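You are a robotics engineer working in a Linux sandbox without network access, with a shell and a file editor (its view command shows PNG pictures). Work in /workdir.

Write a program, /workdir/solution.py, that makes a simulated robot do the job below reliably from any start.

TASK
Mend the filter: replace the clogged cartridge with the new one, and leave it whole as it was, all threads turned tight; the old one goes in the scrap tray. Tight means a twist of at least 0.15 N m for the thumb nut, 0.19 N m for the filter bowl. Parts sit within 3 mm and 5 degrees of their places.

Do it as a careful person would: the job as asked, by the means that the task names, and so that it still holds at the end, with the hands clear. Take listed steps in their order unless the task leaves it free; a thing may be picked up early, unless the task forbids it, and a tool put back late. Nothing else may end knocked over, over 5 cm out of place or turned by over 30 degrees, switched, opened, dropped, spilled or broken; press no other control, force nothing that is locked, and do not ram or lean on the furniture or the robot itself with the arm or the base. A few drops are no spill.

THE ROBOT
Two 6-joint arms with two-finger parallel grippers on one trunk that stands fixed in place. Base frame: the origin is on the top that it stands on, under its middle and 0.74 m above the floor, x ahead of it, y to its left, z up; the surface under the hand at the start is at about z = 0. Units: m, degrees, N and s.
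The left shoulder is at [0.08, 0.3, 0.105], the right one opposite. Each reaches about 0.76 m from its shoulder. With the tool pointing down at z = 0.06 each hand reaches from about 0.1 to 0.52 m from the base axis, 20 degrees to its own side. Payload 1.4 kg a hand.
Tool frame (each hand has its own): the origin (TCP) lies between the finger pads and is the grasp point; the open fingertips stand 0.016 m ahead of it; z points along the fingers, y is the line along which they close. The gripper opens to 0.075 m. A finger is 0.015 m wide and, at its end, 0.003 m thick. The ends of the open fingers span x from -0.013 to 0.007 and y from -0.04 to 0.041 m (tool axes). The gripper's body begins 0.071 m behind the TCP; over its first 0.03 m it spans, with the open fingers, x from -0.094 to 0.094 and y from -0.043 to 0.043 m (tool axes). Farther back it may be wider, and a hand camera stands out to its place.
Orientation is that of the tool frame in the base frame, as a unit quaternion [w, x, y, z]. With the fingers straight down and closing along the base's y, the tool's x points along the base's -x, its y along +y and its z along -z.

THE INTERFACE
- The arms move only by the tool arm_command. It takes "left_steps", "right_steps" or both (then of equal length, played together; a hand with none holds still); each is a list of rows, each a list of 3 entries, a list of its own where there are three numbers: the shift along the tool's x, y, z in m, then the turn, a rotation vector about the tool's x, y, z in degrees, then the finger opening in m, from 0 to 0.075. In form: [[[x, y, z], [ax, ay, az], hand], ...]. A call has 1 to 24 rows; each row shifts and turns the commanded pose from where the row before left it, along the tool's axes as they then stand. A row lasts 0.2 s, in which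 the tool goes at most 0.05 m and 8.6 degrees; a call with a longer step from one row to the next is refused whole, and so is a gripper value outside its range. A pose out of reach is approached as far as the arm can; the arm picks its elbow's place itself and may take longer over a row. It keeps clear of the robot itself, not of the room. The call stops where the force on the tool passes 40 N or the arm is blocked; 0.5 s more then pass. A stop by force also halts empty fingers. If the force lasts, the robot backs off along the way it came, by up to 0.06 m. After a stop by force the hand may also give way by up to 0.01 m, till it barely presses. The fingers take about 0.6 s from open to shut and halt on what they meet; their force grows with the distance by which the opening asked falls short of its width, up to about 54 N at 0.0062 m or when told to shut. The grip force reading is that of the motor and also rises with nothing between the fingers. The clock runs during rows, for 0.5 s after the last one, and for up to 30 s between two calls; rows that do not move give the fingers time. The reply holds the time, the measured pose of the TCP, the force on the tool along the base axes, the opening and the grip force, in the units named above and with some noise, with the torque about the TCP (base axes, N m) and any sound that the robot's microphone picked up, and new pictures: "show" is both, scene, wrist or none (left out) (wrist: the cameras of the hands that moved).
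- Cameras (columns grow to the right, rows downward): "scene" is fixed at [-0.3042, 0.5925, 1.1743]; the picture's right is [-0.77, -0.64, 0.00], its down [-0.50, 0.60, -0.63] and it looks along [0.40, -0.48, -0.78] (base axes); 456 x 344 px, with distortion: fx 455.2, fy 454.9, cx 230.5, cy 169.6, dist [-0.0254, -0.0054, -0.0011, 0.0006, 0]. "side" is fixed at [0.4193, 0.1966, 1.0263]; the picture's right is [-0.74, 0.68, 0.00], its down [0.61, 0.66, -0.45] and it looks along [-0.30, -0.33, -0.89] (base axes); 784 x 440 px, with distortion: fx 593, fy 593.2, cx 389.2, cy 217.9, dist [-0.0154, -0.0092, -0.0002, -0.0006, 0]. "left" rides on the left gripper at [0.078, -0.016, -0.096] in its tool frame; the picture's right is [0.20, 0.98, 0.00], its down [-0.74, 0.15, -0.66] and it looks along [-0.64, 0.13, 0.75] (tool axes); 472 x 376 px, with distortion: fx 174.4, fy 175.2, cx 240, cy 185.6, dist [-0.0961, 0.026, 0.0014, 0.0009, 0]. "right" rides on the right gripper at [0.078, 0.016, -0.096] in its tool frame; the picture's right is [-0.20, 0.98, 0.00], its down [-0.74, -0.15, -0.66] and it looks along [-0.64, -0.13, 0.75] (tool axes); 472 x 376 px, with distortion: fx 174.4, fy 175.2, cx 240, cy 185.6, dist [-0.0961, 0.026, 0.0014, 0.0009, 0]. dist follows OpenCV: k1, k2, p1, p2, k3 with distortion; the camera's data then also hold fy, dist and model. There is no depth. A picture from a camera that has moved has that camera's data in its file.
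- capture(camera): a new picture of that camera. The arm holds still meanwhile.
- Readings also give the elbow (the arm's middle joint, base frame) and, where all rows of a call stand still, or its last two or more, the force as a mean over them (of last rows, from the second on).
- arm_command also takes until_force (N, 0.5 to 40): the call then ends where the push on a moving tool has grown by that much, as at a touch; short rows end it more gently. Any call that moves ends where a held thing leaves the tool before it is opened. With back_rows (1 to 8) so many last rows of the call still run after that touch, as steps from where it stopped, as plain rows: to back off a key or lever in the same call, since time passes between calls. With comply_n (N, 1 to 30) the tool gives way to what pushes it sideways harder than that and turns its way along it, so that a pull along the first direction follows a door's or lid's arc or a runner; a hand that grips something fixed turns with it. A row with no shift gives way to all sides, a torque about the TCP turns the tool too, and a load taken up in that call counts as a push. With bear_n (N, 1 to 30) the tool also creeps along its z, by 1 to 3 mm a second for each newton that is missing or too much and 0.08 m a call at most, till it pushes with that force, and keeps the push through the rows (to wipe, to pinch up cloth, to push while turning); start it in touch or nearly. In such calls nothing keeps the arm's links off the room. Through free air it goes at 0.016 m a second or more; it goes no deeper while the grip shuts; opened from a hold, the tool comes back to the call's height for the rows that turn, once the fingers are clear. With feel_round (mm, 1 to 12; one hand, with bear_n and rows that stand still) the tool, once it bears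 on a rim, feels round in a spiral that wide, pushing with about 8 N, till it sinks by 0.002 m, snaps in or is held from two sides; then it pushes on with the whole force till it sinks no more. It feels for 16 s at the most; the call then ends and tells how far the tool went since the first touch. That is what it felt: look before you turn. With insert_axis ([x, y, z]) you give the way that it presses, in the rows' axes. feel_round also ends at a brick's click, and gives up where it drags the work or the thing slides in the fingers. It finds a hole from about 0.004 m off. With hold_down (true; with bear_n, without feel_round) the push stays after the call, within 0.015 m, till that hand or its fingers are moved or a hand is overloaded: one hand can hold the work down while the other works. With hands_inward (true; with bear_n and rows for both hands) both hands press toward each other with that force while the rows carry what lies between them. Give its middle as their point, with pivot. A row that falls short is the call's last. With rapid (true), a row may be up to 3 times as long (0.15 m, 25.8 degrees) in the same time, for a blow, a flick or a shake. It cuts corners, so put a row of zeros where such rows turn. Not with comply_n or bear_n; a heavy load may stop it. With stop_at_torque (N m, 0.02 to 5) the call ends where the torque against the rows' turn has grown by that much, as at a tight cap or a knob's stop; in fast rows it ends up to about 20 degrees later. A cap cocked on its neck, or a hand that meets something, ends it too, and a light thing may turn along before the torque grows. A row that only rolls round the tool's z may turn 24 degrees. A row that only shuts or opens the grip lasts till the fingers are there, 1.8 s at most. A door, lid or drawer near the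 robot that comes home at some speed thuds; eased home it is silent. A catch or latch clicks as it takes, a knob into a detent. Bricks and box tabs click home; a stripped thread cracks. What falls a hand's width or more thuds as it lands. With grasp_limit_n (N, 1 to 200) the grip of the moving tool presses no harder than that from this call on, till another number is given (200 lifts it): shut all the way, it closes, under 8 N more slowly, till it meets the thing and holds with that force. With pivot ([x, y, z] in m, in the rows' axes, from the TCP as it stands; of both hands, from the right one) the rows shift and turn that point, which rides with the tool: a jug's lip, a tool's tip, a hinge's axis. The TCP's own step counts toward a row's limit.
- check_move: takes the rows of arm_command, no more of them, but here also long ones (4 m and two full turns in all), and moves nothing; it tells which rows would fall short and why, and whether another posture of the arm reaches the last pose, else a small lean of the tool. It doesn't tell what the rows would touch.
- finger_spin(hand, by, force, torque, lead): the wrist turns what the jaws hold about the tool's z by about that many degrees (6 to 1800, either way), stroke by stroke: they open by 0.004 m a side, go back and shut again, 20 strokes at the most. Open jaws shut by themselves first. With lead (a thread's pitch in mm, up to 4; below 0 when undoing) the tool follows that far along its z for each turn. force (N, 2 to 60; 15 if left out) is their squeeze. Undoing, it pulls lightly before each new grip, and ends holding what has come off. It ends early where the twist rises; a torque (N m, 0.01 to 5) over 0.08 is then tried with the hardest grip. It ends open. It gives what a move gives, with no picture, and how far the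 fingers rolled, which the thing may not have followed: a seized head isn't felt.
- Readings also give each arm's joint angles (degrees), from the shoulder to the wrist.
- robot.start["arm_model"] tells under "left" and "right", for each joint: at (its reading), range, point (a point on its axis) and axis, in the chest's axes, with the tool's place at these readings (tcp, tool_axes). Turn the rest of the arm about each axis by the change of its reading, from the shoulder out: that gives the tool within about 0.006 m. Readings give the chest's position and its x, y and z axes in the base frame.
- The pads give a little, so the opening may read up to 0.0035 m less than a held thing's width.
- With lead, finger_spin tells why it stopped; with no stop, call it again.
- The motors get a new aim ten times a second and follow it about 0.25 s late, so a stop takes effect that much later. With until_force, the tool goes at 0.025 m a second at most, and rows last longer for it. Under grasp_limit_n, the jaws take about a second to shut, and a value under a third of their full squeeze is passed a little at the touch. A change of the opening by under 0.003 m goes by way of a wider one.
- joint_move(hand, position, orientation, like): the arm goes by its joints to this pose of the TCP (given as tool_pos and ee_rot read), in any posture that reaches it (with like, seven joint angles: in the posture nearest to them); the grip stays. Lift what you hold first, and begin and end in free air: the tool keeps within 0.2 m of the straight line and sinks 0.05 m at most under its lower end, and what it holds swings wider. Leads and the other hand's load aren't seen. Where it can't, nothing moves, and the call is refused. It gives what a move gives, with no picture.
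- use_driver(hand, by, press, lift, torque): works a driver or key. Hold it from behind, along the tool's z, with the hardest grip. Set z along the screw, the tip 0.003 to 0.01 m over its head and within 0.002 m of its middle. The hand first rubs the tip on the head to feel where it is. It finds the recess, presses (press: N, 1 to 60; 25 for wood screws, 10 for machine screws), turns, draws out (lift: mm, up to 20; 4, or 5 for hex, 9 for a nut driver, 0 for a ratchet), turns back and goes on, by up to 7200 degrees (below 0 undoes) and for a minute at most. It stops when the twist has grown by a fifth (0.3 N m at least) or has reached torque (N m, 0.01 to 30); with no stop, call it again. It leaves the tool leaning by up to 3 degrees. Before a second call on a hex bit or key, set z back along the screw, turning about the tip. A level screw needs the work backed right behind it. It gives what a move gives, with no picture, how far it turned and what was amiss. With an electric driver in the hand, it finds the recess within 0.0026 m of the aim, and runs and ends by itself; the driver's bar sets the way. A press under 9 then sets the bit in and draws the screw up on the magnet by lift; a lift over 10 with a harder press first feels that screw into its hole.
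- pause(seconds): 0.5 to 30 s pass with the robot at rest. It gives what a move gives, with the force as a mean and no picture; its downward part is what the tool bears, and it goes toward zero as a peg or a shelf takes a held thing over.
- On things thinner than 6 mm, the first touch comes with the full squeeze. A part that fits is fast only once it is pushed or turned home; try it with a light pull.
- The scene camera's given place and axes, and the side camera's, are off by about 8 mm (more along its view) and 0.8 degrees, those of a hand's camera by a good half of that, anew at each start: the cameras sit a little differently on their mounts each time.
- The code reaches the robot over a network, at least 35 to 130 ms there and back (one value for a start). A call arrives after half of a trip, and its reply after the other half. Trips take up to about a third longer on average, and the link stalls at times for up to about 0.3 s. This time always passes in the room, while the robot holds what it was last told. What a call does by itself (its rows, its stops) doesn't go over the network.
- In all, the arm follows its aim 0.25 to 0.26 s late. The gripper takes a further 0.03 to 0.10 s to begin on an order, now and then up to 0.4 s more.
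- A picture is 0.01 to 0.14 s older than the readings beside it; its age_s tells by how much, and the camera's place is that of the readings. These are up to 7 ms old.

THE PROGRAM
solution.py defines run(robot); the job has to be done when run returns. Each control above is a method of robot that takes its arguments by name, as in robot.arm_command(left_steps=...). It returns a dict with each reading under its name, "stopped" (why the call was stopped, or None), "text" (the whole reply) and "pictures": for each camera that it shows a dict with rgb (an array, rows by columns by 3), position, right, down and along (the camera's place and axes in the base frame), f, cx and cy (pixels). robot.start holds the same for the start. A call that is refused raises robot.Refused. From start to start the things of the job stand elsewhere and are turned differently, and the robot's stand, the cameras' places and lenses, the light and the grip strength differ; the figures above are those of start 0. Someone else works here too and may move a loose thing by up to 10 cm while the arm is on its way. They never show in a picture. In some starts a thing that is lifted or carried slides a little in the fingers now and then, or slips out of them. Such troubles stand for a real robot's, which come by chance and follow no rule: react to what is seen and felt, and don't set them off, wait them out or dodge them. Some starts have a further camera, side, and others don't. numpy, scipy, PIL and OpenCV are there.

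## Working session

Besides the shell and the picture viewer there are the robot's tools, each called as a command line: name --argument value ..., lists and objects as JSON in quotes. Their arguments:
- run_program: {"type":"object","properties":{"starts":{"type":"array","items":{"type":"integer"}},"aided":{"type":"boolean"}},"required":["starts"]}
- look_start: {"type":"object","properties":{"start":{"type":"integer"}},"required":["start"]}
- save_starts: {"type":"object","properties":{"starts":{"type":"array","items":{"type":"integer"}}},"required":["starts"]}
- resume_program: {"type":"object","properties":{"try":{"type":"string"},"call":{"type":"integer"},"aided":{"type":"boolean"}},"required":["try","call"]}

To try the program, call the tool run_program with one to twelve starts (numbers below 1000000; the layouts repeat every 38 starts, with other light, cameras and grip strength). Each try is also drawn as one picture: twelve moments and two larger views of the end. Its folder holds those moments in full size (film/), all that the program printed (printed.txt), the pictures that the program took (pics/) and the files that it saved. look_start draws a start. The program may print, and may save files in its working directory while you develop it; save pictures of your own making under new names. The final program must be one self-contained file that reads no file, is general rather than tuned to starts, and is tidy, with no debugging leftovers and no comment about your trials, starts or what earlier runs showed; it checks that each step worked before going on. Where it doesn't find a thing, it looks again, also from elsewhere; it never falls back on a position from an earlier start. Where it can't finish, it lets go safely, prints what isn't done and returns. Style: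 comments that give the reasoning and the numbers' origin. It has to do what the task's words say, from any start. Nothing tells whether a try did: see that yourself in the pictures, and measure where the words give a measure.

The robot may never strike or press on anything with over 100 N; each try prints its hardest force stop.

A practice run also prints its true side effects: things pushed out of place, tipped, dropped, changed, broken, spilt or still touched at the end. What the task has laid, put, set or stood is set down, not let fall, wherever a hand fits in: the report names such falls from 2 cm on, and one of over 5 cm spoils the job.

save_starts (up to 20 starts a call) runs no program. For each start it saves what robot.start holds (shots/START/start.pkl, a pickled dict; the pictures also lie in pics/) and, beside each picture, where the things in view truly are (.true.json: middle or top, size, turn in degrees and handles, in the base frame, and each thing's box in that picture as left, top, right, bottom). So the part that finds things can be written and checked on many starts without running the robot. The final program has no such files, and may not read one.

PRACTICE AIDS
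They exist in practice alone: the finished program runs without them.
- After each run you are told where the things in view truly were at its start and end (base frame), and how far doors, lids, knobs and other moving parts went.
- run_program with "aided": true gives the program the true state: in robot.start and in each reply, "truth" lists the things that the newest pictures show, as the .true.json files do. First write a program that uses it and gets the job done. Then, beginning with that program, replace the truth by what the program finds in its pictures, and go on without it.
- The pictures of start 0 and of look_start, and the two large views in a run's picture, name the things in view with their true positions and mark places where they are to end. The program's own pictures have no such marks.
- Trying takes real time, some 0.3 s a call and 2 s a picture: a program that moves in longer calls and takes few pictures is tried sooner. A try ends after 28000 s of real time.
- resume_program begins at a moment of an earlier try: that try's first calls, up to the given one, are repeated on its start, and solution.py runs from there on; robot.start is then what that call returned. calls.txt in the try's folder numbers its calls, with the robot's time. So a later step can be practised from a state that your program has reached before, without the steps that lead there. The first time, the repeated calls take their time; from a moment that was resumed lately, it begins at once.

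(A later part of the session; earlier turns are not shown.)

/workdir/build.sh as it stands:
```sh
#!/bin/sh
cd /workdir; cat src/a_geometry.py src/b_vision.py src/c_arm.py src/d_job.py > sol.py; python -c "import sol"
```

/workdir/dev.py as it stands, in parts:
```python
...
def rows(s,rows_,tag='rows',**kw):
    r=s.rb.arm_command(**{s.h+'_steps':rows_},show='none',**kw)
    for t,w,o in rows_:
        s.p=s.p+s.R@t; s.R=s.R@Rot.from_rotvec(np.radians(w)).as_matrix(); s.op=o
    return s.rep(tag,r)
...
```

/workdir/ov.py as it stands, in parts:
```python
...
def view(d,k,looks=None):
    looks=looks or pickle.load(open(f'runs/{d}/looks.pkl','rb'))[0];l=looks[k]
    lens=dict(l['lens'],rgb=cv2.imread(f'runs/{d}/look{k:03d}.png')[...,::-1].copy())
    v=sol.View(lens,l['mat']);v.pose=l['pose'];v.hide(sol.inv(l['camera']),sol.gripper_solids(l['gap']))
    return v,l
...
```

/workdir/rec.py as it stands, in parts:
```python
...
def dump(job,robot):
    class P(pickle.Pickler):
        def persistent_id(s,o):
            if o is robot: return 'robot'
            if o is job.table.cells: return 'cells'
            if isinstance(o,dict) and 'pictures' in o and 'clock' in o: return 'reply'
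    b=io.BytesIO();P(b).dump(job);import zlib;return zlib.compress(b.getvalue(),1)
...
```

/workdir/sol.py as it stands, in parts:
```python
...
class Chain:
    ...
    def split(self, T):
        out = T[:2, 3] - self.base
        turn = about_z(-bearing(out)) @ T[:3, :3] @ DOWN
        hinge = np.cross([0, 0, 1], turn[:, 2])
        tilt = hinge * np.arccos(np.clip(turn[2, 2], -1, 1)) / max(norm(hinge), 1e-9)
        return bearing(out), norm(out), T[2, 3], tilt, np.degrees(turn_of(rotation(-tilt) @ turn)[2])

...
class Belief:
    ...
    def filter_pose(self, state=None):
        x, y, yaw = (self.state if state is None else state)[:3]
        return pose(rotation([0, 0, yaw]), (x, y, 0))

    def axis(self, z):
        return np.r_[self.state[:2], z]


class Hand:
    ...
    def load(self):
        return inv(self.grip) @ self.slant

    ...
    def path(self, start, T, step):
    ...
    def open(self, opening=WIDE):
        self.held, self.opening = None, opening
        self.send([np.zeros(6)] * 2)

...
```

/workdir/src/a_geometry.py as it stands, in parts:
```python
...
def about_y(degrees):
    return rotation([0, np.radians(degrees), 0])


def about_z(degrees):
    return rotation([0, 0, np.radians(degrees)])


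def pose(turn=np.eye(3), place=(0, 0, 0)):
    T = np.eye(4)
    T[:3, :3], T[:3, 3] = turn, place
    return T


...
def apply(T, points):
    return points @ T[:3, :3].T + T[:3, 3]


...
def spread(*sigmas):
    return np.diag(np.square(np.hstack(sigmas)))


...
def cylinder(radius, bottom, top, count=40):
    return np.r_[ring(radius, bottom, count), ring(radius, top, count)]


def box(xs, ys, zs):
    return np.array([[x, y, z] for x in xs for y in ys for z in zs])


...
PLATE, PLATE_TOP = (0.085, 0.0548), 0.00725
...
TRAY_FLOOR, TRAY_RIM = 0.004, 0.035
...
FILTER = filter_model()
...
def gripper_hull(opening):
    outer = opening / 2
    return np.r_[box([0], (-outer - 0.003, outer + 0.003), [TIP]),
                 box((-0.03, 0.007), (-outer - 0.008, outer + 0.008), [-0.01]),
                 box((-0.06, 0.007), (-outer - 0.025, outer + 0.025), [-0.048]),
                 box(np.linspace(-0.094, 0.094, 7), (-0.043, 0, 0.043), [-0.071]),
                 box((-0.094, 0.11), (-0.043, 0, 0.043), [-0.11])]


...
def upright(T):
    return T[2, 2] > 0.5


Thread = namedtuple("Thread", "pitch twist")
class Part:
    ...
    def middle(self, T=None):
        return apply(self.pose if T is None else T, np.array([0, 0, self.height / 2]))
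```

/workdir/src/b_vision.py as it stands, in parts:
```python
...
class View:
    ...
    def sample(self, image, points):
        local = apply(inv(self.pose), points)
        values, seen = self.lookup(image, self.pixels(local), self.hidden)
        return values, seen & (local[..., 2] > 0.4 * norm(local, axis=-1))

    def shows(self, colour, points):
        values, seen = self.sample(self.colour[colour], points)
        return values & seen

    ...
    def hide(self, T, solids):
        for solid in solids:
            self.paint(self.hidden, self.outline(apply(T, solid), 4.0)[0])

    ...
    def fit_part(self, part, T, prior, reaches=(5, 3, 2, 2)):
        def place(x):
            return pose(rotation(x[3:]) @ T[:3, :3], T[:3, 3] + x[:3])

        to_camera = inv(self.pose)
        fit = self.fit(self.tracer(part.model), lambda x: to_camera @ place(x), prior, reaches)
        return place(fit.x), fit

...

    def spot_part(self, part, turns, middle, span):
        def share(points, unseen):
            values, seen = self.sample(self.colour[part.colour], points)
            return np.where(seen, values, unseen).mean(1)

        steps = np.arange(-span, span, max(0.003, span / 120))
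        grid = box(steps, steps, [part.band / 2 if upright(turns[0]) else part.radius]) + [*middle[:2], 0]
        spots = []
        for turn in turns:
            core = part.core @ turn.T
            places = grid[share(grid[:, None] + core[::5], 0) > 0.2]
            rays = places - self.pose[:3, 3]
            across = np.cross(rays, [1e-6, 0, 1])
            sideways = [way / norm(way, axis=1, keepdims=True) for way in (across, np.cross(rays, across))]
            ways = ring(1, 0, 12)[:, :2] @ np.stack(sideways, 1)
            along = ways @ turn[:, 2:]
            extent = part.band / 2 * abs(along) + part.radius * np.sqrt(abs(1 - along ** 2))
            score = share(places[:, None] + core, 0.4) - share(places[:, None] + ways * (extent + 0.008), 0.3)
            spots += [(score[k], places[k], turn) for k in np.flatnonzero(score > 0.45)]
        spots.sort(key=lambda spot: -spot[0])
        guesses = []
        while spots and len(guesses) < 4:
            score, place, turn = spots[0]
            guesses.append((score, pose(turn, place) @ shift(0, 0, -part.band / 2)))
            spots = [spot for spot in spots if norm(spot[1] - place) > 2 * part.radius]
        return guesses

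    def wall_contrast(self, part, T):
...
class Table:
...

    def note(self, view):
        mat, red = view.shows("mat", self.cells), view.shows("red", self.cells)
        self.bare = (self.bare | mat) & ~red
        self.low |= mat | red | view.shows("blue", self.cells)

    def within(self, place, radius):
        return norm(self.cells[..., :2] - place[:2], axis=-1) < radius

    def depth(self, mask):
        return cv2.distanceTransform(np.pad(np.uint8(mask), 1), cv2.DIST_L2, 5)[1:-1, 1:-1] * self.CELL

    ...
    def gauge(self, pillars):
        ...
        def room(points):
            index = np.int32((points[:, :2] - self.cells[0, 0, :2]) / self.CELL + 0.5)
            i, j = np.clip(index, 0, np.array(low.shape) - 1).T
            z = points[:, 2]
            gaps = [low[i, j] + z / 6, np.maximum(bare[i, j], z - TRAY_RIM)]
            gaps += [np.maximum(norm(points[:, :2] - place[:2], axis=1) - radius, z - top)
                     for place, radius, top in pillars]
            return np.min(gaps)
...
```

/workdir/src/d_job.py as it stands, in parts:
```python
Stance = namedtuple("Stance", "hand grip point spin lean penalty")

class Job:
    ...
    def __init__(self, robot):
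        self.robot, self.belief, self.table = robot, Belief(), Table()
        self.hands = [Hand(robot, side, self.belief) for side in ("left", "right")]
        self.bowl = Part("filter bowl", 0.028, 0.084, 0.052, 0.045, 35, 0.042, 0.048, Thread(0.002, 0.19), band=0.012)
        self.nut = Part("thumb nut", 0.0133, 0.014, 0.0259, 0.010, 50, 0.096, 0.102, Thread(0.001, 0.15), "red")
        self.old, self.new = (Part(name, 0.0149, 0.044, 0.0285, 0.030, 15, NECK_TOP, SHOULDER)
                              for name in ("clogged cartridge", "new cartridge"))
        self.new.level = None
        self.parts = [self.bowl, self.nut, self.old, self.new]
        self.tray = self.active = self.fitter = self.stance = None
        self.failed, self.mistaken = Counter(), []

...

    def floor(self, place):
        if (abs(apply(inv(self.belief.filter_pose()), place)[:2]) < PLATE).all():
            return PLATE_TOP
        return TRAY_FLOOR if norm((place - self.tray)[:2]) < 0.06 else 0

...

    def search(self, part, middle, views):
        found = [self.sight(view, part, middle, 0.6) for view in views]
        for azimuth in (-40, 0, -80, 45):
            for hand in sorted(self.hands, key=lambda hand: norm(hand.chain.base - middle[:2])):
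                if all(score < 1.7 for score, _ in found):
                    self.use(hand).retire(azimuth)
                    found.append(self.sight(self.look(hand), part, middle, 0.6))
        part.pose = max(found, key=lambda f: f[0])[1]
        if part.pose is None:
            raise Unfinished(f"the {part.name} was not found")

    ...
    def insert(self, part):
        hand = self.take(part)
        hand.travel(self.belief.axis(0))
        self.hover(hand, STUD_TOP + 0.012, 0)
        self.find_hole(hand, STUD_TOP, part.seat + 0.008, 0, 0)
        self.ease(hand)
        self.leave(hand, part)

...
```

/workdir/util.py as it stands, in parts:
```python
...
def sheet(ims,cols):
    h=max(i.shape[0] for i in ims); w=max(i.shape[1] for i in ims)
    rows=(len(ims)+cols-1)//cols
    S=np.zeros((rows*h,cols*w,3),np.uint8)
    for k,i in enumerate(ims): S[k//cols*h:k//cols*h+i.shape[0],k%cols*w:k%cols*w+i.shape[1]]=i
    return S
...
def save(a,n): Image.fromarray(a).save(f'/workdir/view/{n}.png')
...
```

View /workdir/view/ov.png

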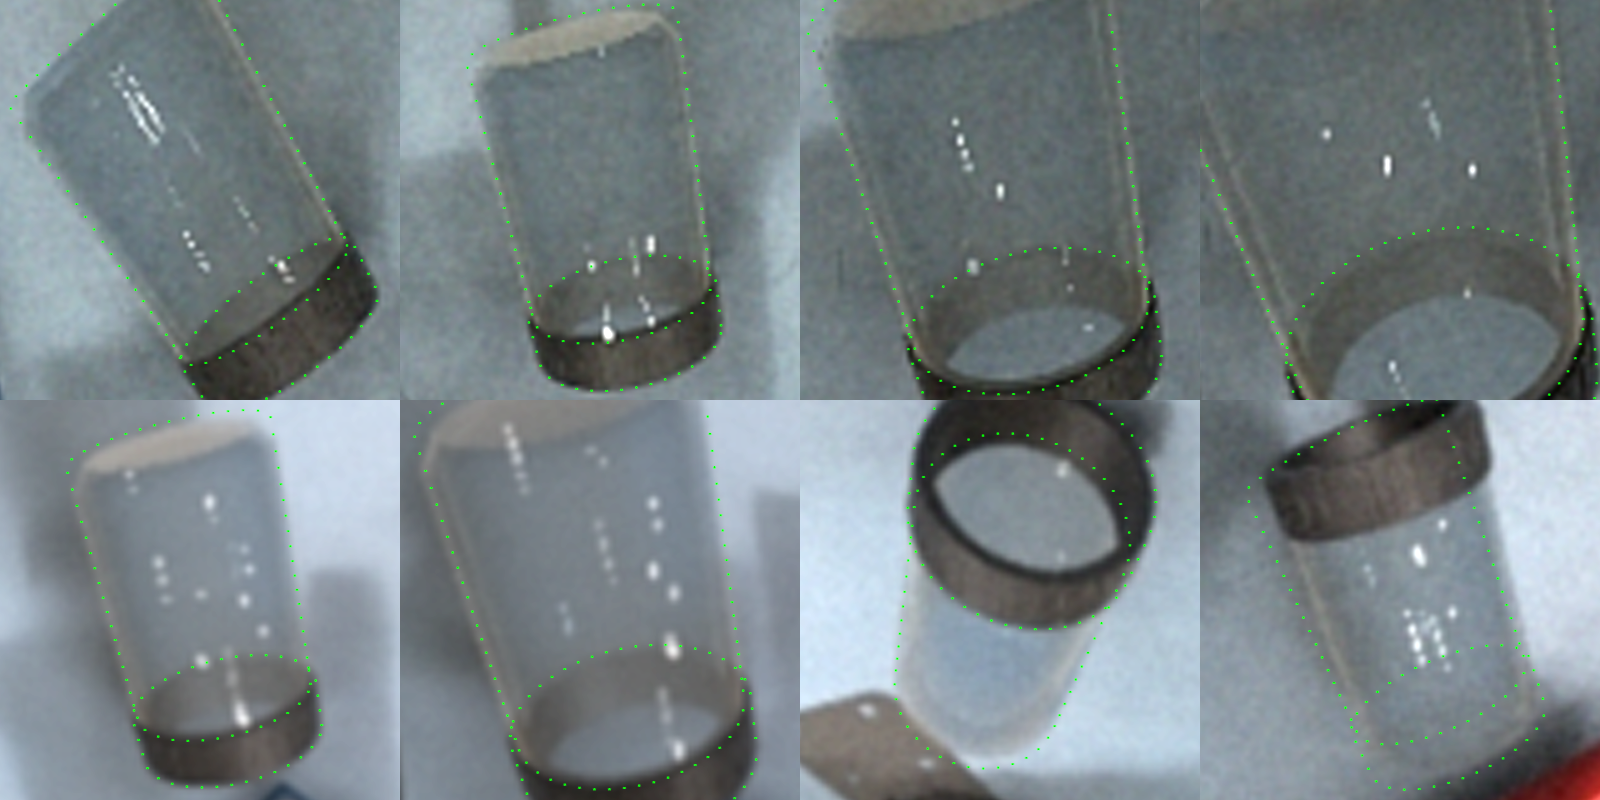

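```bash
cd /workdir && python - <<'E'
p='src/b_vision.py';s=open(p).read()
s=s.replace('''            spots = [spot for spot in spots if norm(spot[1] - place) > 2 * part.radius]
''','''            spots = [spot for spot in spots
                     if norm(spot[1] - place) > 2 * part.radius or abs(spot[2][:, 2] @ turn[:, 2]) < 0.8]
''')
s=s.replace("while spots and len(guesses) < 4:","while spots and len(guesses) < 6:")
s=s.replace('''    def spot_part(self, part, turns, middle, span):''','''    def spot_part(self, part, turns, grid):''')
s=s.replace('''        steps = np.arange(-span, span, max(0.003, span / 120))
        grid = box(steps, steps, [part.band / 2 if upright(turns[0]) else part.radius]) + [*middle[:2], 0]
''','''        grid = grid + [0, 0, part.band / 2 if upright(turns[0]) else part.radius]
''')
i=s.index('    def note(');j=s.index('    def within')
s=s[:i]+'''    def patches(self, view, colour):
        rays = view.pose[:3, 3] - self.cells
        shown = view.shows(colour, self.cells) & (rays[..., 2] > 0.4 * norm(rays, axis=-1))
        shown = cv2.morphologyEx(np.uint8(shown), cv2.MORPH_OPEN, np.ones((3, 3)))
        _, labels, stats, _ = cv2.connectedComponentsWithStats(shown, connectivity=4)
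        return (labels > 0) & (stats[labels, cv2.CC_STAT_AREA] * self.CELL ** 2 > 0.008)

    def note(self, view):
        mat, red = self.patches(view, "mat"), self.patches(view, "red")
        self.bare = (self.bare | mat) & ~red
        self.low |= mat | red

'''+s[j:]
open(p,'w').write(s)

p='src/a_geometry.py';s=open(p).read()
s=s.replace('''                 box((-0.094, 0.11), (-0.043, 0, 0.043), [-0.11])]''','''                 box((-0.094, 0.11), (-0.043, 0, 0.043), [-0.11]), cylinder(0.05, -0.16, -0.21, 6)]''')
open(p,'w').write(s)

p='src/d_job.py';s=open(p).read()
s=s.replace('Part("filter bowl", 0.028, 0.084, 0.052, 0.045, 35, 0.042, 0.048, Thread(0.002, 0.19), band=0.012)','Part("filter bowl", 0.0275, 0.084, 0.052, 0.045, 35, 0.042, 0.048, Thread(0.002, 0.19), band=0.014)')
i=s.index('    def floor(');j=s.index('    def search(')
s=s[:i]+'''    def on_plate(self, places):
        return (abs(apply(inv(self.belief.filter_pose()), places)[..., :2]) < PLATE).all(-1)

    def resting_places(self, part, middle, span):
        table = self.table
        steps = np.arange(-span, span, max(0.003, span / 120))
        places = box(steps, steps, [0]) + [*middle[:2], 0]
        around = table.read(cv2.blur(np.float32(table.low | self.on_plate(table.cells)), (21, 21)), places)
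        taken = [(self.belief.axis(0), 0.04), (np.zeros(2), 0.05)] + [(hand.chain.base, 0.07) for hand in self.hands]
        taken += [(other.middle(), 0.025) for other in self.parts if other is not part and other.pose is not None]
        places = places[(around > 0.55) & np.all([norm(places[:, :2] - xy[:2], axis=1) > r for xy, r in taken], 0)]
        places[norm((places - self.tray)[:, :2], axis=1) < 0.06, 2] = TRAY_FLOOR
        places[self.on_plate(places), 2] = PLATE_TOP
        return places

    def sight(self, view, part, middle, span):
        view.hide(inv(view.pose) @ self.belief.filter_pose(), [solid for solid, _ in FILTER[1:-1]] + [
            other.solid + [0, 0, other.level] for other in self.parts if other.level])
        places, found = self.resting_places(part, middle, span), []
        guesses = [(0.7, part.pose)] * (part.pose is not None)
        for turns in ([np.eye(3)], [about_z(yaw) @ about_y(90) for yaw in range(0, 180, 15)]):
            guesses += view.spot_part(part, turns, places)
        for score, T in guesses:
            prior = spread(0.005, 0.005, 0.0005, 1e-4, 1e-4, 0.2)
            fits = [view.fit_part(part, T, prior)]
            if part.clear and not upright(T):
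                fits.append(view.fit_part(part, T @ pose(about_y(180), (0, 0, part.band)), prior))
                fits.sort(key=lambda fit: -view.wall_contrast(part, fit[0]))
            T, fit = fits[0]
            doubts = sum(norm(part.middle(T) - place) < 0.04 for place in self.mistaken)
            if fit.quality > 0.55 and fit.count >= 18:
                found.append((score + fit.quality + 0.1 * upright(T) - 0.4 * doubts, T))
                DBG.append((T, score, fit.quality, fit.count, part.clear and view.wall_contrast(part, T)))
        return max(found, key=lambda f: f[0], default=(-np.inf, None))

'''+s[j:]
s=s.replace('Stance = namedtuple','DBG = []\nStance = namedtuple')
open(p,'w').write(s)

p='src/b_vision.py';s=open(p).read()
s=s.replace('''    def depth(self, mask):''','''    def read(self, layer, points):
        index = np.int32((points[:, :2] - self.cells[0, 0, :2]) / self.CELL + 0.5)
        return layer[tuple(np.clip(index, 0, np.array(layer.shape) - 1).T)]

    def depth(self, mask):''')
s=s.replace('''            index = np.int32((points[:, :2] - self.cells[0, 0, :2]) / self.CELL + 0.5)
            i, j = np.clip(index, 0, np.array(low.shape) - 1).T
            z = points[:, 2]
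            gaps = [low[i, j] + z / 6, np.maximum(bare[i, j], z - TRAY_RIM)]
''','''            z = points[:, 2]
            gaps = [self.read(low, points) + z / 6, np.maximum(self.read(bare, points), z - TRAY_RIM)]
''')
open(p,'w').write(s)
E
./build.sh; cat > t2.py <<'E'
"""sight() against the truth on recorded looks: t2.py GLOB STEP parts -> bench.pkl"""
import sys,pickle,numpy as np,glob,time,collections,os
sys.path.insert(0,'.');import sol,ov,util
from sol import *
cv2.setNumThreads(1)
np.set_printoptions(suppress=True,precision=2,linewidth=200)
class R: start=util.load(0)
J=Job(R);N={'filter bowl':J.bowl,'thumb nut':J.nut,'cartridge':J.new,'clogged cartridge':J.old}
res=collections.defaultdict(list);t0=time.time();n=0;rows=[];maps=[]
for d in sorted(sum((glob.glob('runs/'+g) for g in sys.argv[1].split(',')),[])):
    looks=pickle.load(open(d+'/looks.pkl','rb'))[0];known={};J.table=Table();seen=[]
    for f in sorted(glob.glob(d+'/pics/*.json')):
        if 'true' in f or not('scene' in f or 'side' in f) or '000_' in f: continue
        import json;c=json.load(open(f));c={k:np.array(x) if isinstance(x,list) else x for k,x in c.items()};c['rgb']=cv2.imread(f[:-5]+'.png')[...,::-1].copy();J.table.note(View(c))
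    for k,l in enumerate(looks):
        if l['F0'] is None: continue
        for t in l['truth']: known[t['name']]=t
        v,_=ov.view(d[5:],k,looks);J.belief.state=l['state'];off=[*l['state'][:2],0]-l['F0'];J.table.note(v)
        if l['held'] or k%int(sys.argv[2]) or any(norm(l['pose']-s)<.03 for s in seen): continue
        seen.append(l['pose'])
        J.tray=np.array(known['scrap tray']['centre'])+off if 'scrap tray' in known else np.zeros(3)
        C={n:np.array(t['centre'])+off for n,t in known.items() if n in N};now={t['name'] for t in l['truth']}
        for name,part in N.items():
            if name[:2] not in sys.argv[3]: continue
            for nn,p in N.items():
                p.pose=pose(place=C[nn]-[0,0,p.height/2]) if nn in C and C[nn][2]<.05 and p is not part else None
                p.level=p.seat if nn in C and norm(C[nn][:2]-l['state'][:2])<.005 else None
            c=C.get(name);loose=c is not None and c[2]<.05
            vis=loose and name in now and v.sample(v.hidden,part.solid+c-[0,0,part.height/2])[1].mean()>.7 and norm(c-v.pose[:3,3])<.4
            DBG.clear();q,T=J.sight(v,part,l['point'],0.6);n+=1
            up=known[name].get('tilt',0)%180<45 if loose else None
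            for T_,*f in DBG: rows.append((d[9:],k,name,upright(T_),bool(loose and norm((part.middle(T_)-c)[:2])<.015 and up==upright(T_)),loose and norm((part.middle(T_)-c)[:2])<.08,norm(T_[:3,3]-v.pose[:3,3]),*f))
            if T is None:
                res[name].append('miss' if vis else 'none')
                if vis: print(d[9:],k,name,'missed, d %.2f'%norm(c-v.pose[:3,3]))
                continue
            e=norm((part.middle(T)-c)[:2]) if loose else 1
            if e>.015 or up!=upright(T):
                res[name].append('FALSE' if e>.08 else 'turn')
                if vis or q>1.6: print(d[9:],k,name,res[name][-1],'vis' if vis else '','q%.2f'%q,'up' if upright(T) else 'lying',np.int32((part.middle(T)-J.belief.axis(0))*1000),'d %.2f'%norm(part.middle(T)-v.pose[:3,3]))
            else: res[name].append('ok');res[name+' err'].append(e*1000);res[name+(' up' if up else ' lying')+' -score err'].append(-q)
    maps.append(np.ascontiguousarray(np.uint8(J.table.bare[...,None]*[120,140,100]+J.table.low[...,None]*[0,0,110])[::-1,::-1]))
for k,r in res.items(): print(k,np.percentile(r,[50,90,100]) if 'err' in k else dict(collections.Counter(r)))
print('s per sight',(time.time()-t0)/n);pickle.dump(rows,open(os.environ.get('OUT','bench.pkl'),'wb'));util.save(util.sheet(maps,4),os.environ.get('MAP','ov'))
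E
ls runs/026_start0/pics | head -12; timeout 570 python t2.py '026_*' 1 fi | tail -50
```

```text
000_left.json
000_left.png
000_right.json
000_right.png
000_scene.json
000_scene.png
000_side.json
000_side.png
012_left.json
012_left.png
014_right.json
014_right.png
start0 29 filter bowl FALSE  q1.62 lying [554 241  27] d 0.50
start12 4 filter bowl turn vis q1.46 up [-37 210  41] d 0.26
start12 5 filter bowl FALSE  q1.63 up [437 509  42] d 0.78
start12 6 filter bowl turn vis q1.43 lying [-16 190  27] d 0.30
start12 11 filter bowl turn vis q1.58 lying [-90 205  27] d 0.24
start12 13 filter bowl FALSE vis q1.60 lying [ 382 -163   27] d 0.62
filter bowl {'none': 35, 'ok': 37, 'FALSE': 10, 'turn': 5}
filter bowl err [2.02 2.92 5.69]
filter bowl lying -score err [-1.91 -1.75 -1.62]
s per sight 0.895144273494852
```

```bash
cd /workdir && ls && wc -l src/*.py && cat src/a_geometry.py
```

```text
G.pkl
__pycache__
a.txt
b.txt
ba0.py
bak
bench.pkl
build.sh
col.py
col2.py
dev.py
dims.pkl
dims.py
drop_solution.py
ea.py
ea2.py
ea3.py
ea4.py
efit.pkl
efit.py
efit2.py
ev.sh
fba.pkl
fba.py
fing.py
kin.py
map.py
mot.py
old15.py
ov.py
pics
q1.py
q2.py
q3.py
q4.py
q5.py
q6.py
q7.py
q8.py
q9.py
rec.py
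runs
shots
sol.py
solution.py
src
start0
t1.py
t2.py
t3.py
t4.py
tr.sh
util.py
view
vis.py
vis0.py
wrap_solution.py
  152 src/a_geometry.py
  256 src/b_vision.py
  356 src/c_arm.py
  496 src/d_job.py
 1260 total
from collections import Counter, namedtuple

import cv2
import numpy as np
from numpy.linalg import inv, norm
from scipy.spatial.transform import Rotation


class Unfinished(Exception):
    """The job cannot go on."""


class Mishap(Exception):
    """A step went wrong in a way that a fresh look and another go can mend."""


def rotation(vector):
    return Rotation.from_rotvec(vector).as_matrix()


def turn_of(matrix):
    return Rotation.from_matrix(matrix).as_rotvec()


def about_y(degrees):
    return rotation([0, np.radians(degrees), 0])


def about_z(degrees):
    return rotation([0, 0, np.radians(degrees)])


def pose(turn=np.eye(3), place=(0, 0, 0)):
    T = np.eye(4)
    T[:3, :3], T[:3, 3] = turn, place
    return T


def shift(x, y, z):
    return pose(place=(x, y, z))


def twist(six):
    return pose(rotation(six[3:]), six[:3])


def untwist(T):
    return np.r_[T[:3, 3], turn_of(T[:3, :3])]


def apply(T, points):
    return points @ T[:3, :3].T + T[:3, 3]


def bearing(vector):
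    return np.degrees(np.arctan2(vector[1], vector[0]))


def spread(*sigmas):
    return np.diag(np.square(np.hstack(sigmas)))


def ring(radius, z, count=40):
    angles = np.arange(count) * 2 * np.pi / count
    return np.c_[radius * np.cos(angles), radius * np.sin(angles), np.full(count, z)]


def cylinder(radius, bottom, top, count=40):
    return np.r_[ring(radius, bottom, count), ring(radius, top, count)]


def box(xs, ys, zs):
    return np.array([[x, y, z] for x in xs for y in ys for z in zs])


DOWN = np.diag([-1.0, 1.0, -1.0])
WIDE = 0.075
TIP, PAD = 0.016, 0.010
FREE = TIP - PAD + 0.015
PLATE, PLATE_TOP = (0.085, 0.0548), 0.00725
NECK_TOP, SHOULDER, STUD_TOP = 0.052, 0.095, 0.106
TRAY_FLOOR, TRAY_RIM = 0.004, 0.035
SAFE = 0.14


def filter_model():
    arc = np.radians(np.linspace(0, 90, 4))
    corner = 0.0054 * np.array([[np.cos(a) * np.cos(b), np.cos(a) * np.sin(b), np.sin(a)] for a in arc for b in arc])
    block = np.concatenate([(corner + [0.0324, 0.0287, 0.012]) * signs for signs in box((-1, 1), (-1, 1), (-1, 1))])
    model = [(cylinder(0.0275, 0.042, 0.126), None), (block + [0, 0, 0.0246], "warm")]
    for sign in (-1, 1):
        for radius, near, far, count in ((0.009, 0.0378, 0.0483, 6), (0.00624, 0.0483, 0.068, 20)):
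            model.append((cylinder(radius, sign * near, sign * far, count)[:, [2, 0, 1]] + [0, 0, 0.0253], "warm"))
    for screw in box((-0.0781, 0.0781), (-0.048, 0.048), [0]):
        model.append((cylinder(0.0039, PLATE_TOP, 0.0089, 16) + screw, "warm"))
    return model + [(box((-PLATE[0], PLATE[0]), (-PLATE[1], PLATE[1]), (0, PLATE_TOP)), "blue")]


FILTER = filter_model()

FINGER = np.array([[-58.8, 2.9, -43], [-5.55, -0.5, 16], [6.9, 3.06, 16], [7.15, 7.4, -9.7], [7.3, 23.2, -48]]) / 1000


def gripper_solids(opening):
    tip = box((-0.006, 0.0075), (0, 0.003), [0.019])
    middle = box((-0.029, 0.0075), (0, 0.0076), [-0.0097])
    root = box((-0.063, 0.0075), (0, 0.028), (-0.048, -0.068))
    fingers = [(piece + [0, opening / 2, 0]) * [1, sign, 1]
               for sign in (-1, 1) for piece in (np.r_[tip, middle], np.r_[middle, root])]
    return fingers + [box((-0.06, 0.009), (-0.068, 0.068), (-0.064, -0.09)),
                      box((-0.08, 0.02), (-0.06, 0.06), (-0.08, -0.13))]


def gripper_hull(opening):
    outer = opening / 2
    return np.r_[box([0], (-outer - 0.003, outer + 0.003), [TIP]),
                 box((-0.03, 0.007), (-outer - 0.008, outer + 0.008), [-0.01]),
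                 box((-0.06, 0.007), (-outer - 0.025, outer + 0.025), [-0.048]),
                 box(np.linspace(-0.094, 0.094, 7), (-0.043, 0, 0.043), [-0.071]),
                 box((-0.094, 0.11), (-0.043, 0, 0.043), [-0.11]), cylinder(0.05, -0.16, -0.21, 6)]


def held_at(height, lean=0):
    return pose(about_y(-lean) @ DOWN, (0, 0, height)) @ shift(0, 0, -PAD)


def upright(T):
    return T[2, 2] > 0.5


Thread = namedtuple("Thread", "pitch twist")


class Part:
    def __init__(self, name, radius, height, width, hold, squeeze, seat, entry, thread=None, colour="grey", band=None):
        self.name, self.radius, self.height, self.width = name, radius, height, width
        self.hold, self.squeeze, self.seat, self.entry, self.thread = hold, squeeze, seat, entry, thread
        self.colour, self.band, self.clear = colour, band or height, band is not None
        self.opening = min(WIDE, width + 0.03)
        self.solid = cylinder(radius, 0, height, 20)
        if self.clear:
            self.model = [(cylinder(width / 2, band, height), None), (cylinder(radius, 0, band), "dark")]
            self.core = ring(0.92 * radius, 0, 16)
        else:
            self.model = [(cylinder(radius, 0, height), "red" if colour == "red" else "dull")]
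            self.core = cylinder(0.7 * radius, -0.4 * height, 0.4 * height, 8)
        self.pose, self.level = None, seat

    def middle(self, T=None):
        return apply(self.pose if T is None else T, np.array([0, 0, self.height / 2]))
```

```bash
cd /workdir && cat src/b_vision.py
```

```text
Fit = namedtuple("Fit", "x information quality count")


class View:
    def __init__(self, picture, mat=None):
        self.lens = picture
        axes = np.array([picture["right"], picture["down"], picture["along"]]).T
        self.pose = pose(Rotation.from_matrix(axes).as_matrix(), picture["position"])
        rgb = picture["rgb"].astype(np.float32)
        red, green, blue = rgb.transpose(2, 0, 1)
        self.hidden = np.zeros(red.shape, np.uint8)
        logs = np.log(cv2.GaussianBlur(rgb, (0, 0), 1) + 6)
        self.mat = self.mat_colour(logs) if mat is None else mat
        balanced = np.float32(rgb * np.exp(self.mat.mean() - self.mat + [-0.13, 0, 0.13]))
        self.channel = {"blue": -red, "warm": red - blue, "red": red - green, "dark": -rgb.mean(2),
                        "dull": -np.ptp(balanced, axis=2) - balanced.mean(2) / 2}
        logs = logs - self.mat
        warmth, redness = logs[..., 0] - logs[..., 2], logs[..., 0] - logs[..., 1]
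        light = logs.mean(2)
        self.colour = {"mat": (abs(warmth) < 0.1) & (light > -0.9), "blue": warmth < -0.12, "red": redness > 0.5,
                       "grey": (warmth > 0.1) & (redness < 0.65) & (light < -0.15)}

    def mat_colour(self, logs):
        samples, seen = self.sample(logs, box(np.arange(0.1, 0.4, 0.01), np.arange(-0.5, 0.5, 0.01), [0]))
        samples = samples[seen]
        warmth = samples[:, 0] - samples[:, 2]
        return np.median(samples[abs(warmth - np.percentile(warmth, 20)) < 0.08], 0)

    def pixels(self, points):
        lens = self.lens
        depth = np.maximum(points[..., 2], 1e-4)
        x, y = points[..., 0] / depth, points[..., 1] / depth
        k1, k2, p1, p2, k3 = lens["dist"]
        r2 = np.minimum(x * x + y * y, 9)
        k = 1 + r2 * (k1 + r2 * (k2 + r2 * k3))
        return np.stack([lens["f"] * (x * k + 2 * p1 * x * y + p2 * (r2 + 2 * x * x)) + lens["cx"],
                         lens["fy"] * (y * k + p1 * (r2 + 2 * y * y) + 2 * p2 * x * y) + lens["cy"]], -1)

    @staticmethod
    def lookup(image, uv, hidden):
        size = np.array(hidden.shape[::-1])
        column, row = np.moveaxis(np.clip(uv + 0.5, 0, size - 1).astype(int), -1, 0)
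        return image[row, column], ((uv > 3) & (uv < size - 4)).all(-1) & (hidden[row, column] == 0)

    def sample(self, image, points):
        local = apply(inv(self.pose), points)
        values, seen = self.lookup(image, self.pixels(local), self.hidden)
        return values, seen & (local[..., 2] > 0.4 * norm(local, axis=-1))

    def shows(self, colour, points):
        values, seen = self.sample(self.colour[colour], points)
        return values & seen

    def outline(self, corners, step=2.0):
        corners = corners[corners[:, 2] > 0.01]
        if len(corners) < 3:
            return np.zeros((0, 3)), np.zeros((0, 3))
        hull = corners[cv2.convexHull(np.float32(corners[:, :2] / corners[:, 2:]), returnPoints=False)[:, 0]]
        sides = np.roll(hull, -1, 0) - hull
        lengths = np.minimum(norm(self.pixels(hull + sides) - self.pixels(hull), axis=1), 500) + 1e-9
        ends = np.r_[0, np.cumsum(lengths)]
        along = np.arange(step / 2, ends[-1], step)
        side = np.searchsorted(ends, along) - 1
        return hull[side] + sides[side] * ((along - ends[side]) / lengths[side])[:, None], sides[side]

    def normals(self, points, directions):
        uv = self.pixels(points)
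        normals = (self.pixels(points + directions * 0.01) - uv)[:, ::-1] * [1, -1]
        return uv, normals / (norm(normals, axis=1, keepdims=True) + 1e-12)

    def paint(self, mask, outline):
        if len(outline) > 2:
            polygon = np.int32(np.clip(self.pixels(outline), -2000, 2000) * 16)
            cv2.fillPoly(mask, [polygon], 1, shift=4)
            cv2.polylines(mask, [polygon], True, 1, 4, shift=4)

    def hide(self, T, solids):
        for solid in solids:
            self.paint(self.hidden, self.outline(apply(T, solid), 4.0)[0])

    def edges(self, channel, uv, normals, reach):
        steps = np.arange(-reach - 1.5, reach + 1.51, 0.5)
        across = normals[:, ::-1] * [1, -1]
        grid = (uv[:, None, None] + steps[:, None, None] * normals[:, None, None]
                + np.array([-1, 0, 1])[:, None] * across[:, None, None])
        grid = np.float32(grid).reshape(len(uv), -1, 2)
        profile = cv2.remap(self.channel[channel], grid[..., 0], grid[..., 1], cv2.INTER_CUBIC,
                            borderMode=cv2.BORDER_REPLICATE).reshape(len(uv), -1, 3).mean(2)
        fall = (profile[:, :-4] + 1.5 * profile[:, 1:-3] - 1.5 * profile[:, 3:-1] - profile[:, 4:]) / 2.5
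        before, here, after, steps = fall[:, :-2], fall[:, 1:-1], fall[:, 2:], steps[3:-3]
        peaks = here * (here >= before) * (here >= after)
        best = np.arange(len(uv)), np.argmax(peaks * np.exp(-0.5 * (steps / reach) ** 2), 1)
        curve = np.minimum(before[best] - 2 * here[best] + after[best], -1e-6)
        offsets = steps[best[1]] + np.clip(0.25 * (before[best] - after[best]) / curve, -0.25, 0.25)
        return uv + normals * offsets[:, None], peaks[best]

    def tracer(self, model):
        def trace(T, reach):
            hidden, found = self.hidden.copy(), []
            for solid, channel in model:
                points, directions = self.outline(apply(T, solid))
                if channel and len(points):
                    uv, normals = self.normals(points, directions)
                    seen = self.lookup(hidden, uv, hidden)[1]
                    if seen.any():
                        found.append((apply(inv(T), points[seen]), normals[seen],
                                      *self.edges(channel, uv[seen], normals[seen], reach)))
                self.paint(hidden, points)
            return [np.concatenate(column) for column in zip(*found)]
        return trace

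    def finger_tracer(self, opening):
        points, directions = [], []
        for sign in (-1, 1):
            corner = (FINGER + [0, opening / 2, 0]) * [1, sign, 1]
            for a, b, first, last, count in ((0, 1, 0.22, 0.82, 24), (2, 3, 0.2, 0.7, 8), (3, 4, 0.1, 0.88, 28)):
                points += [corner[a] + t * (corner[b] - corner[a]) for t in np.linspace(first, last, count)]
                directions += [(corner[b] - corner[a]) * sign] * count
        points, directions = np.array(points), np.array(directions)

        def trace(T, reach):
            uv, normals = self.normals(apply(T, points), directions @ T[:3, :3].T)
            return points, normals, *self.edges("dark", uv, normals, reach)
        return trace

    def fit(self, trace, place, prior, reaches, start=None):
        stiffness = inv(prior)
        x = np.zeros(len(prior)) if start is None else start
        for reach in reaches:
            found = trace(place(x), reach)
            if not found or len(found[0]) < 10:
                return Fit(x, 0 * prior, 0.0, 0)
            points, normals, uv, strength = found
            sure = np.clip((strength - 3) / 10, 0, 1)

            def misses(x):
                return ((self.pixels(apply(place(x), points)) - uv) * normals).sum(1)

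            for tolerance in (0.5 * reach, 0.25 * reach, 0.25 * reach):
                miss = misses(x)
                slope = np.array([misses(x + 1e-5 * unit) - miss for unit in np.eye(len(x))]).T / 1e-5
                weight = sure / (1 + (miss / tolerance) ** 2)
                information = slope.T @ (slope * weight[:, None])
                x = x - np.linalg.solve(information + stiffness, slope.T @ (weight * miss) + stiffness @ x)
        return Fit(x, information, np.mean((abs(misses(x)) < 0.8) * sure), len(points))

    def fit_part(self, part, T, prior, reaches=(5, 3, 2, 2)):
        def place(x):
            return pose(rotation(x[3:]) @ T[:3, :3], T[:3, 3] + x[:3])

        to_camera = inv(self.pose)
        fit = self.fit(self.tracer(part.model), lambda x: to_camera @ place(x), prior, reaches)
        return place(fit.x), fit

    def spot_plate(self):
        cell = 0.004
        xs, ys = np.arange(0, 0.64, cell), np.arange(-0.56, 0.56, cell)
        blue = np.float32(self.shows("blue", box(xs, ys, [0.007]))).reshape(len(xs), len(ys))
        around = np.arange(-30, 31) * cell
        guesses = []
        for yaw in range(0, 180, 10):
            x, y, _ = abs(box(around, around, [0]) @ about_z(yaw)).T
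            beyond = np.maximum(x - PLATE[0], y - PLATE[1])
            kernel = (beyond < 0) * ((x > 0.038) | (y > 0.034)) - 1.0 * (beyond > 0.004) * (beyond < 0.02)
            score = cv2.filter2D(blue, -1, np.float32(kernel / (kernel > 0).sum()).reshape(len(around), -1))
            i, j = np.unravel_index(score.argmax(), score.shape)
            guesses.append((score[i, j], xs[i], ys[j], np.radians(yaw)))
        return max(guesses)

    def spot_part(self, part, turns, grid):
        def share(points, unseen):
            values, seen = self.sample(self.colour[part.colour], points)
            return np.where(seen, values, unseen).mean(1)

        grid = grid + [0, 0, part.band / 2 if upright(turns[0]) else part.radius]
        spots = []
        for turn in turns:
            core = part.core @ turn.T
            places = grid[share(grid[:, None] + core[::5], 0) > 0.2]
            rays = places - self.pose[:3, 3]
            across = np.cross(rays, [1e-6, 0, 1])
            sideways = [way / norm(way, axis=1, keepdims=True) for way in (across, np.cross(rays, across))]
            ways = ring(1, 0, 12)[:, :2] @ np.stack(sideways, 1)
            along = ways @ turn[:, 2:]
            extent = part.band / 2 * abs(along) + part.radius * np.sqrt(abs(1 - along ** 2))
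            score = share(places[:, None] + core, 0.4) - share(places[:, None] + ways * (extent + 0.008), 0.3)
            spots += [(score[k], places[k], turn) for k in np.flatnonzero(score > 0.45)]
        spots.sort(key=lambda spot: -spot[0])
        guesses = []
        while spots and len(guesses) < 6:
            score, place, turn = spots[0]
            guesses.append((score, pose(turn, place) @ shift(0, 0, -part.band / 2)))
            spots = [spot for spot in spots
                     if norm(spot[1] - place) > 2 * part.radius or abs(spot[2][:, 2] @ turn[:, 2]) < 0.8]
        return guesses

    def wall_contrast(self, part, T):
        points, directions = self.outline(apply(inv(self.pose) @ T, part.model[0][0]))
        beyond = apply(inv(T) @ self.pose, points)[:, 2] > part.band + 0.01
        uv, normals = self.normals(points[beyond], directions[beyond])
        seen = self.lookup(self.hidden, uv, self.hidden)[1]
        if seen.sum() < 10:
            return 0
        return np.median(np.maximum(*[self.edges("dark", uv[seen], sign * normals[seen], 2)[1] for sign in (1, -1)]))


class Table:
    CELL = 0.005
    XS, YS = np.arange(-0.25, 0.8, CELL), np.arange(-0.85, 0.85, CELL)

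    def __init__(self):
        self.cells = box(self.XS, self.YS, [0]).reshape(len(self.XS), len(self.YS), 3)
        self.bare = np.zeros(self.cells.shape[:2], bool)
        self.low = self.bare.copy()

    def patches(self, view, colour):
        rays = view.pose[:3, 3] - self.cells
        shown = view.shows(colour, self.cells) & (rays[..., 2] > 0.4 * norm(rays, axis=-1))
        shown = cv2.morphologyEx(np.uint8(shown), cv2.MORPH_OPEN, np.ones((3, 3)))
        _, labels, stats, _ = cv2.connectedComponentsWithStats(shown, connectivity=4)
        return (labels > 0) & (stats[labels, cv2.CC_STAT_AREA] * self.CELL ** 2 > 0.008)

    def note(self, view):
        mat, red = self.patches(view, "mat"), self.patches(view, "red")
        self.bare = (self.bare | mat) & ~red
        self.low |= mat | red

    def within(self, place, radius):
        return norm(self.cells[..., :2] - place[:2], axis=-1) < radius

    def read(self, layer, points):
        index = np.int32((points[:, :2] - self.cells[0, 0, :2]) / self.CELL + 0.5)
        return layer[tuple(np.clip(index, 0, np.array(layer.shape) - 1).T)]

    def depth(self, mask):
        return cv2.distanceTransform(np.pad(np.uint8(mask), 1), cv2.DIST_L2, 5)[1:-1, 1:-1] * self.CELL

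    def tray_in(self, view):
        floor = view.shows("red", self.cells) & view.shows("red", self.cells + [0, 0, TRAY_RIM])
        depth = self.depth(cv2.morphologyEx(np.uint8(floor), cv2.MORPH_CLOSE, np.ones((3, 3))))
        middle = self.cells[depth > depth.max() - 0.003]
        return depth.max(), middle[norm(middle - middle.mean(0), axis=1).argmin()] + [0, 0, TRAY_FLOOR]

    def gauge(self, pillars):
        known = np.any([self.within(place, radius + 0.015) for place, radius, _ in pillars], 0)
        low, bare = (self.depth(mask | known) - self.depth(~(mask | known)) for mask in (self.low, self.bare))

        def room(points):
            z = points[:, 2]
            gaps = [self.read(low, points) + z / 6, np.maximum(self.read(bare, points), z - TRAY_RIM)]
            gaps += [np.maximum(norm(points[:, :2] - place[:2], axis=1) - radius, z - top)
                     for place, radius, top in pillars]
            return np.min(gaps)
        return room
```

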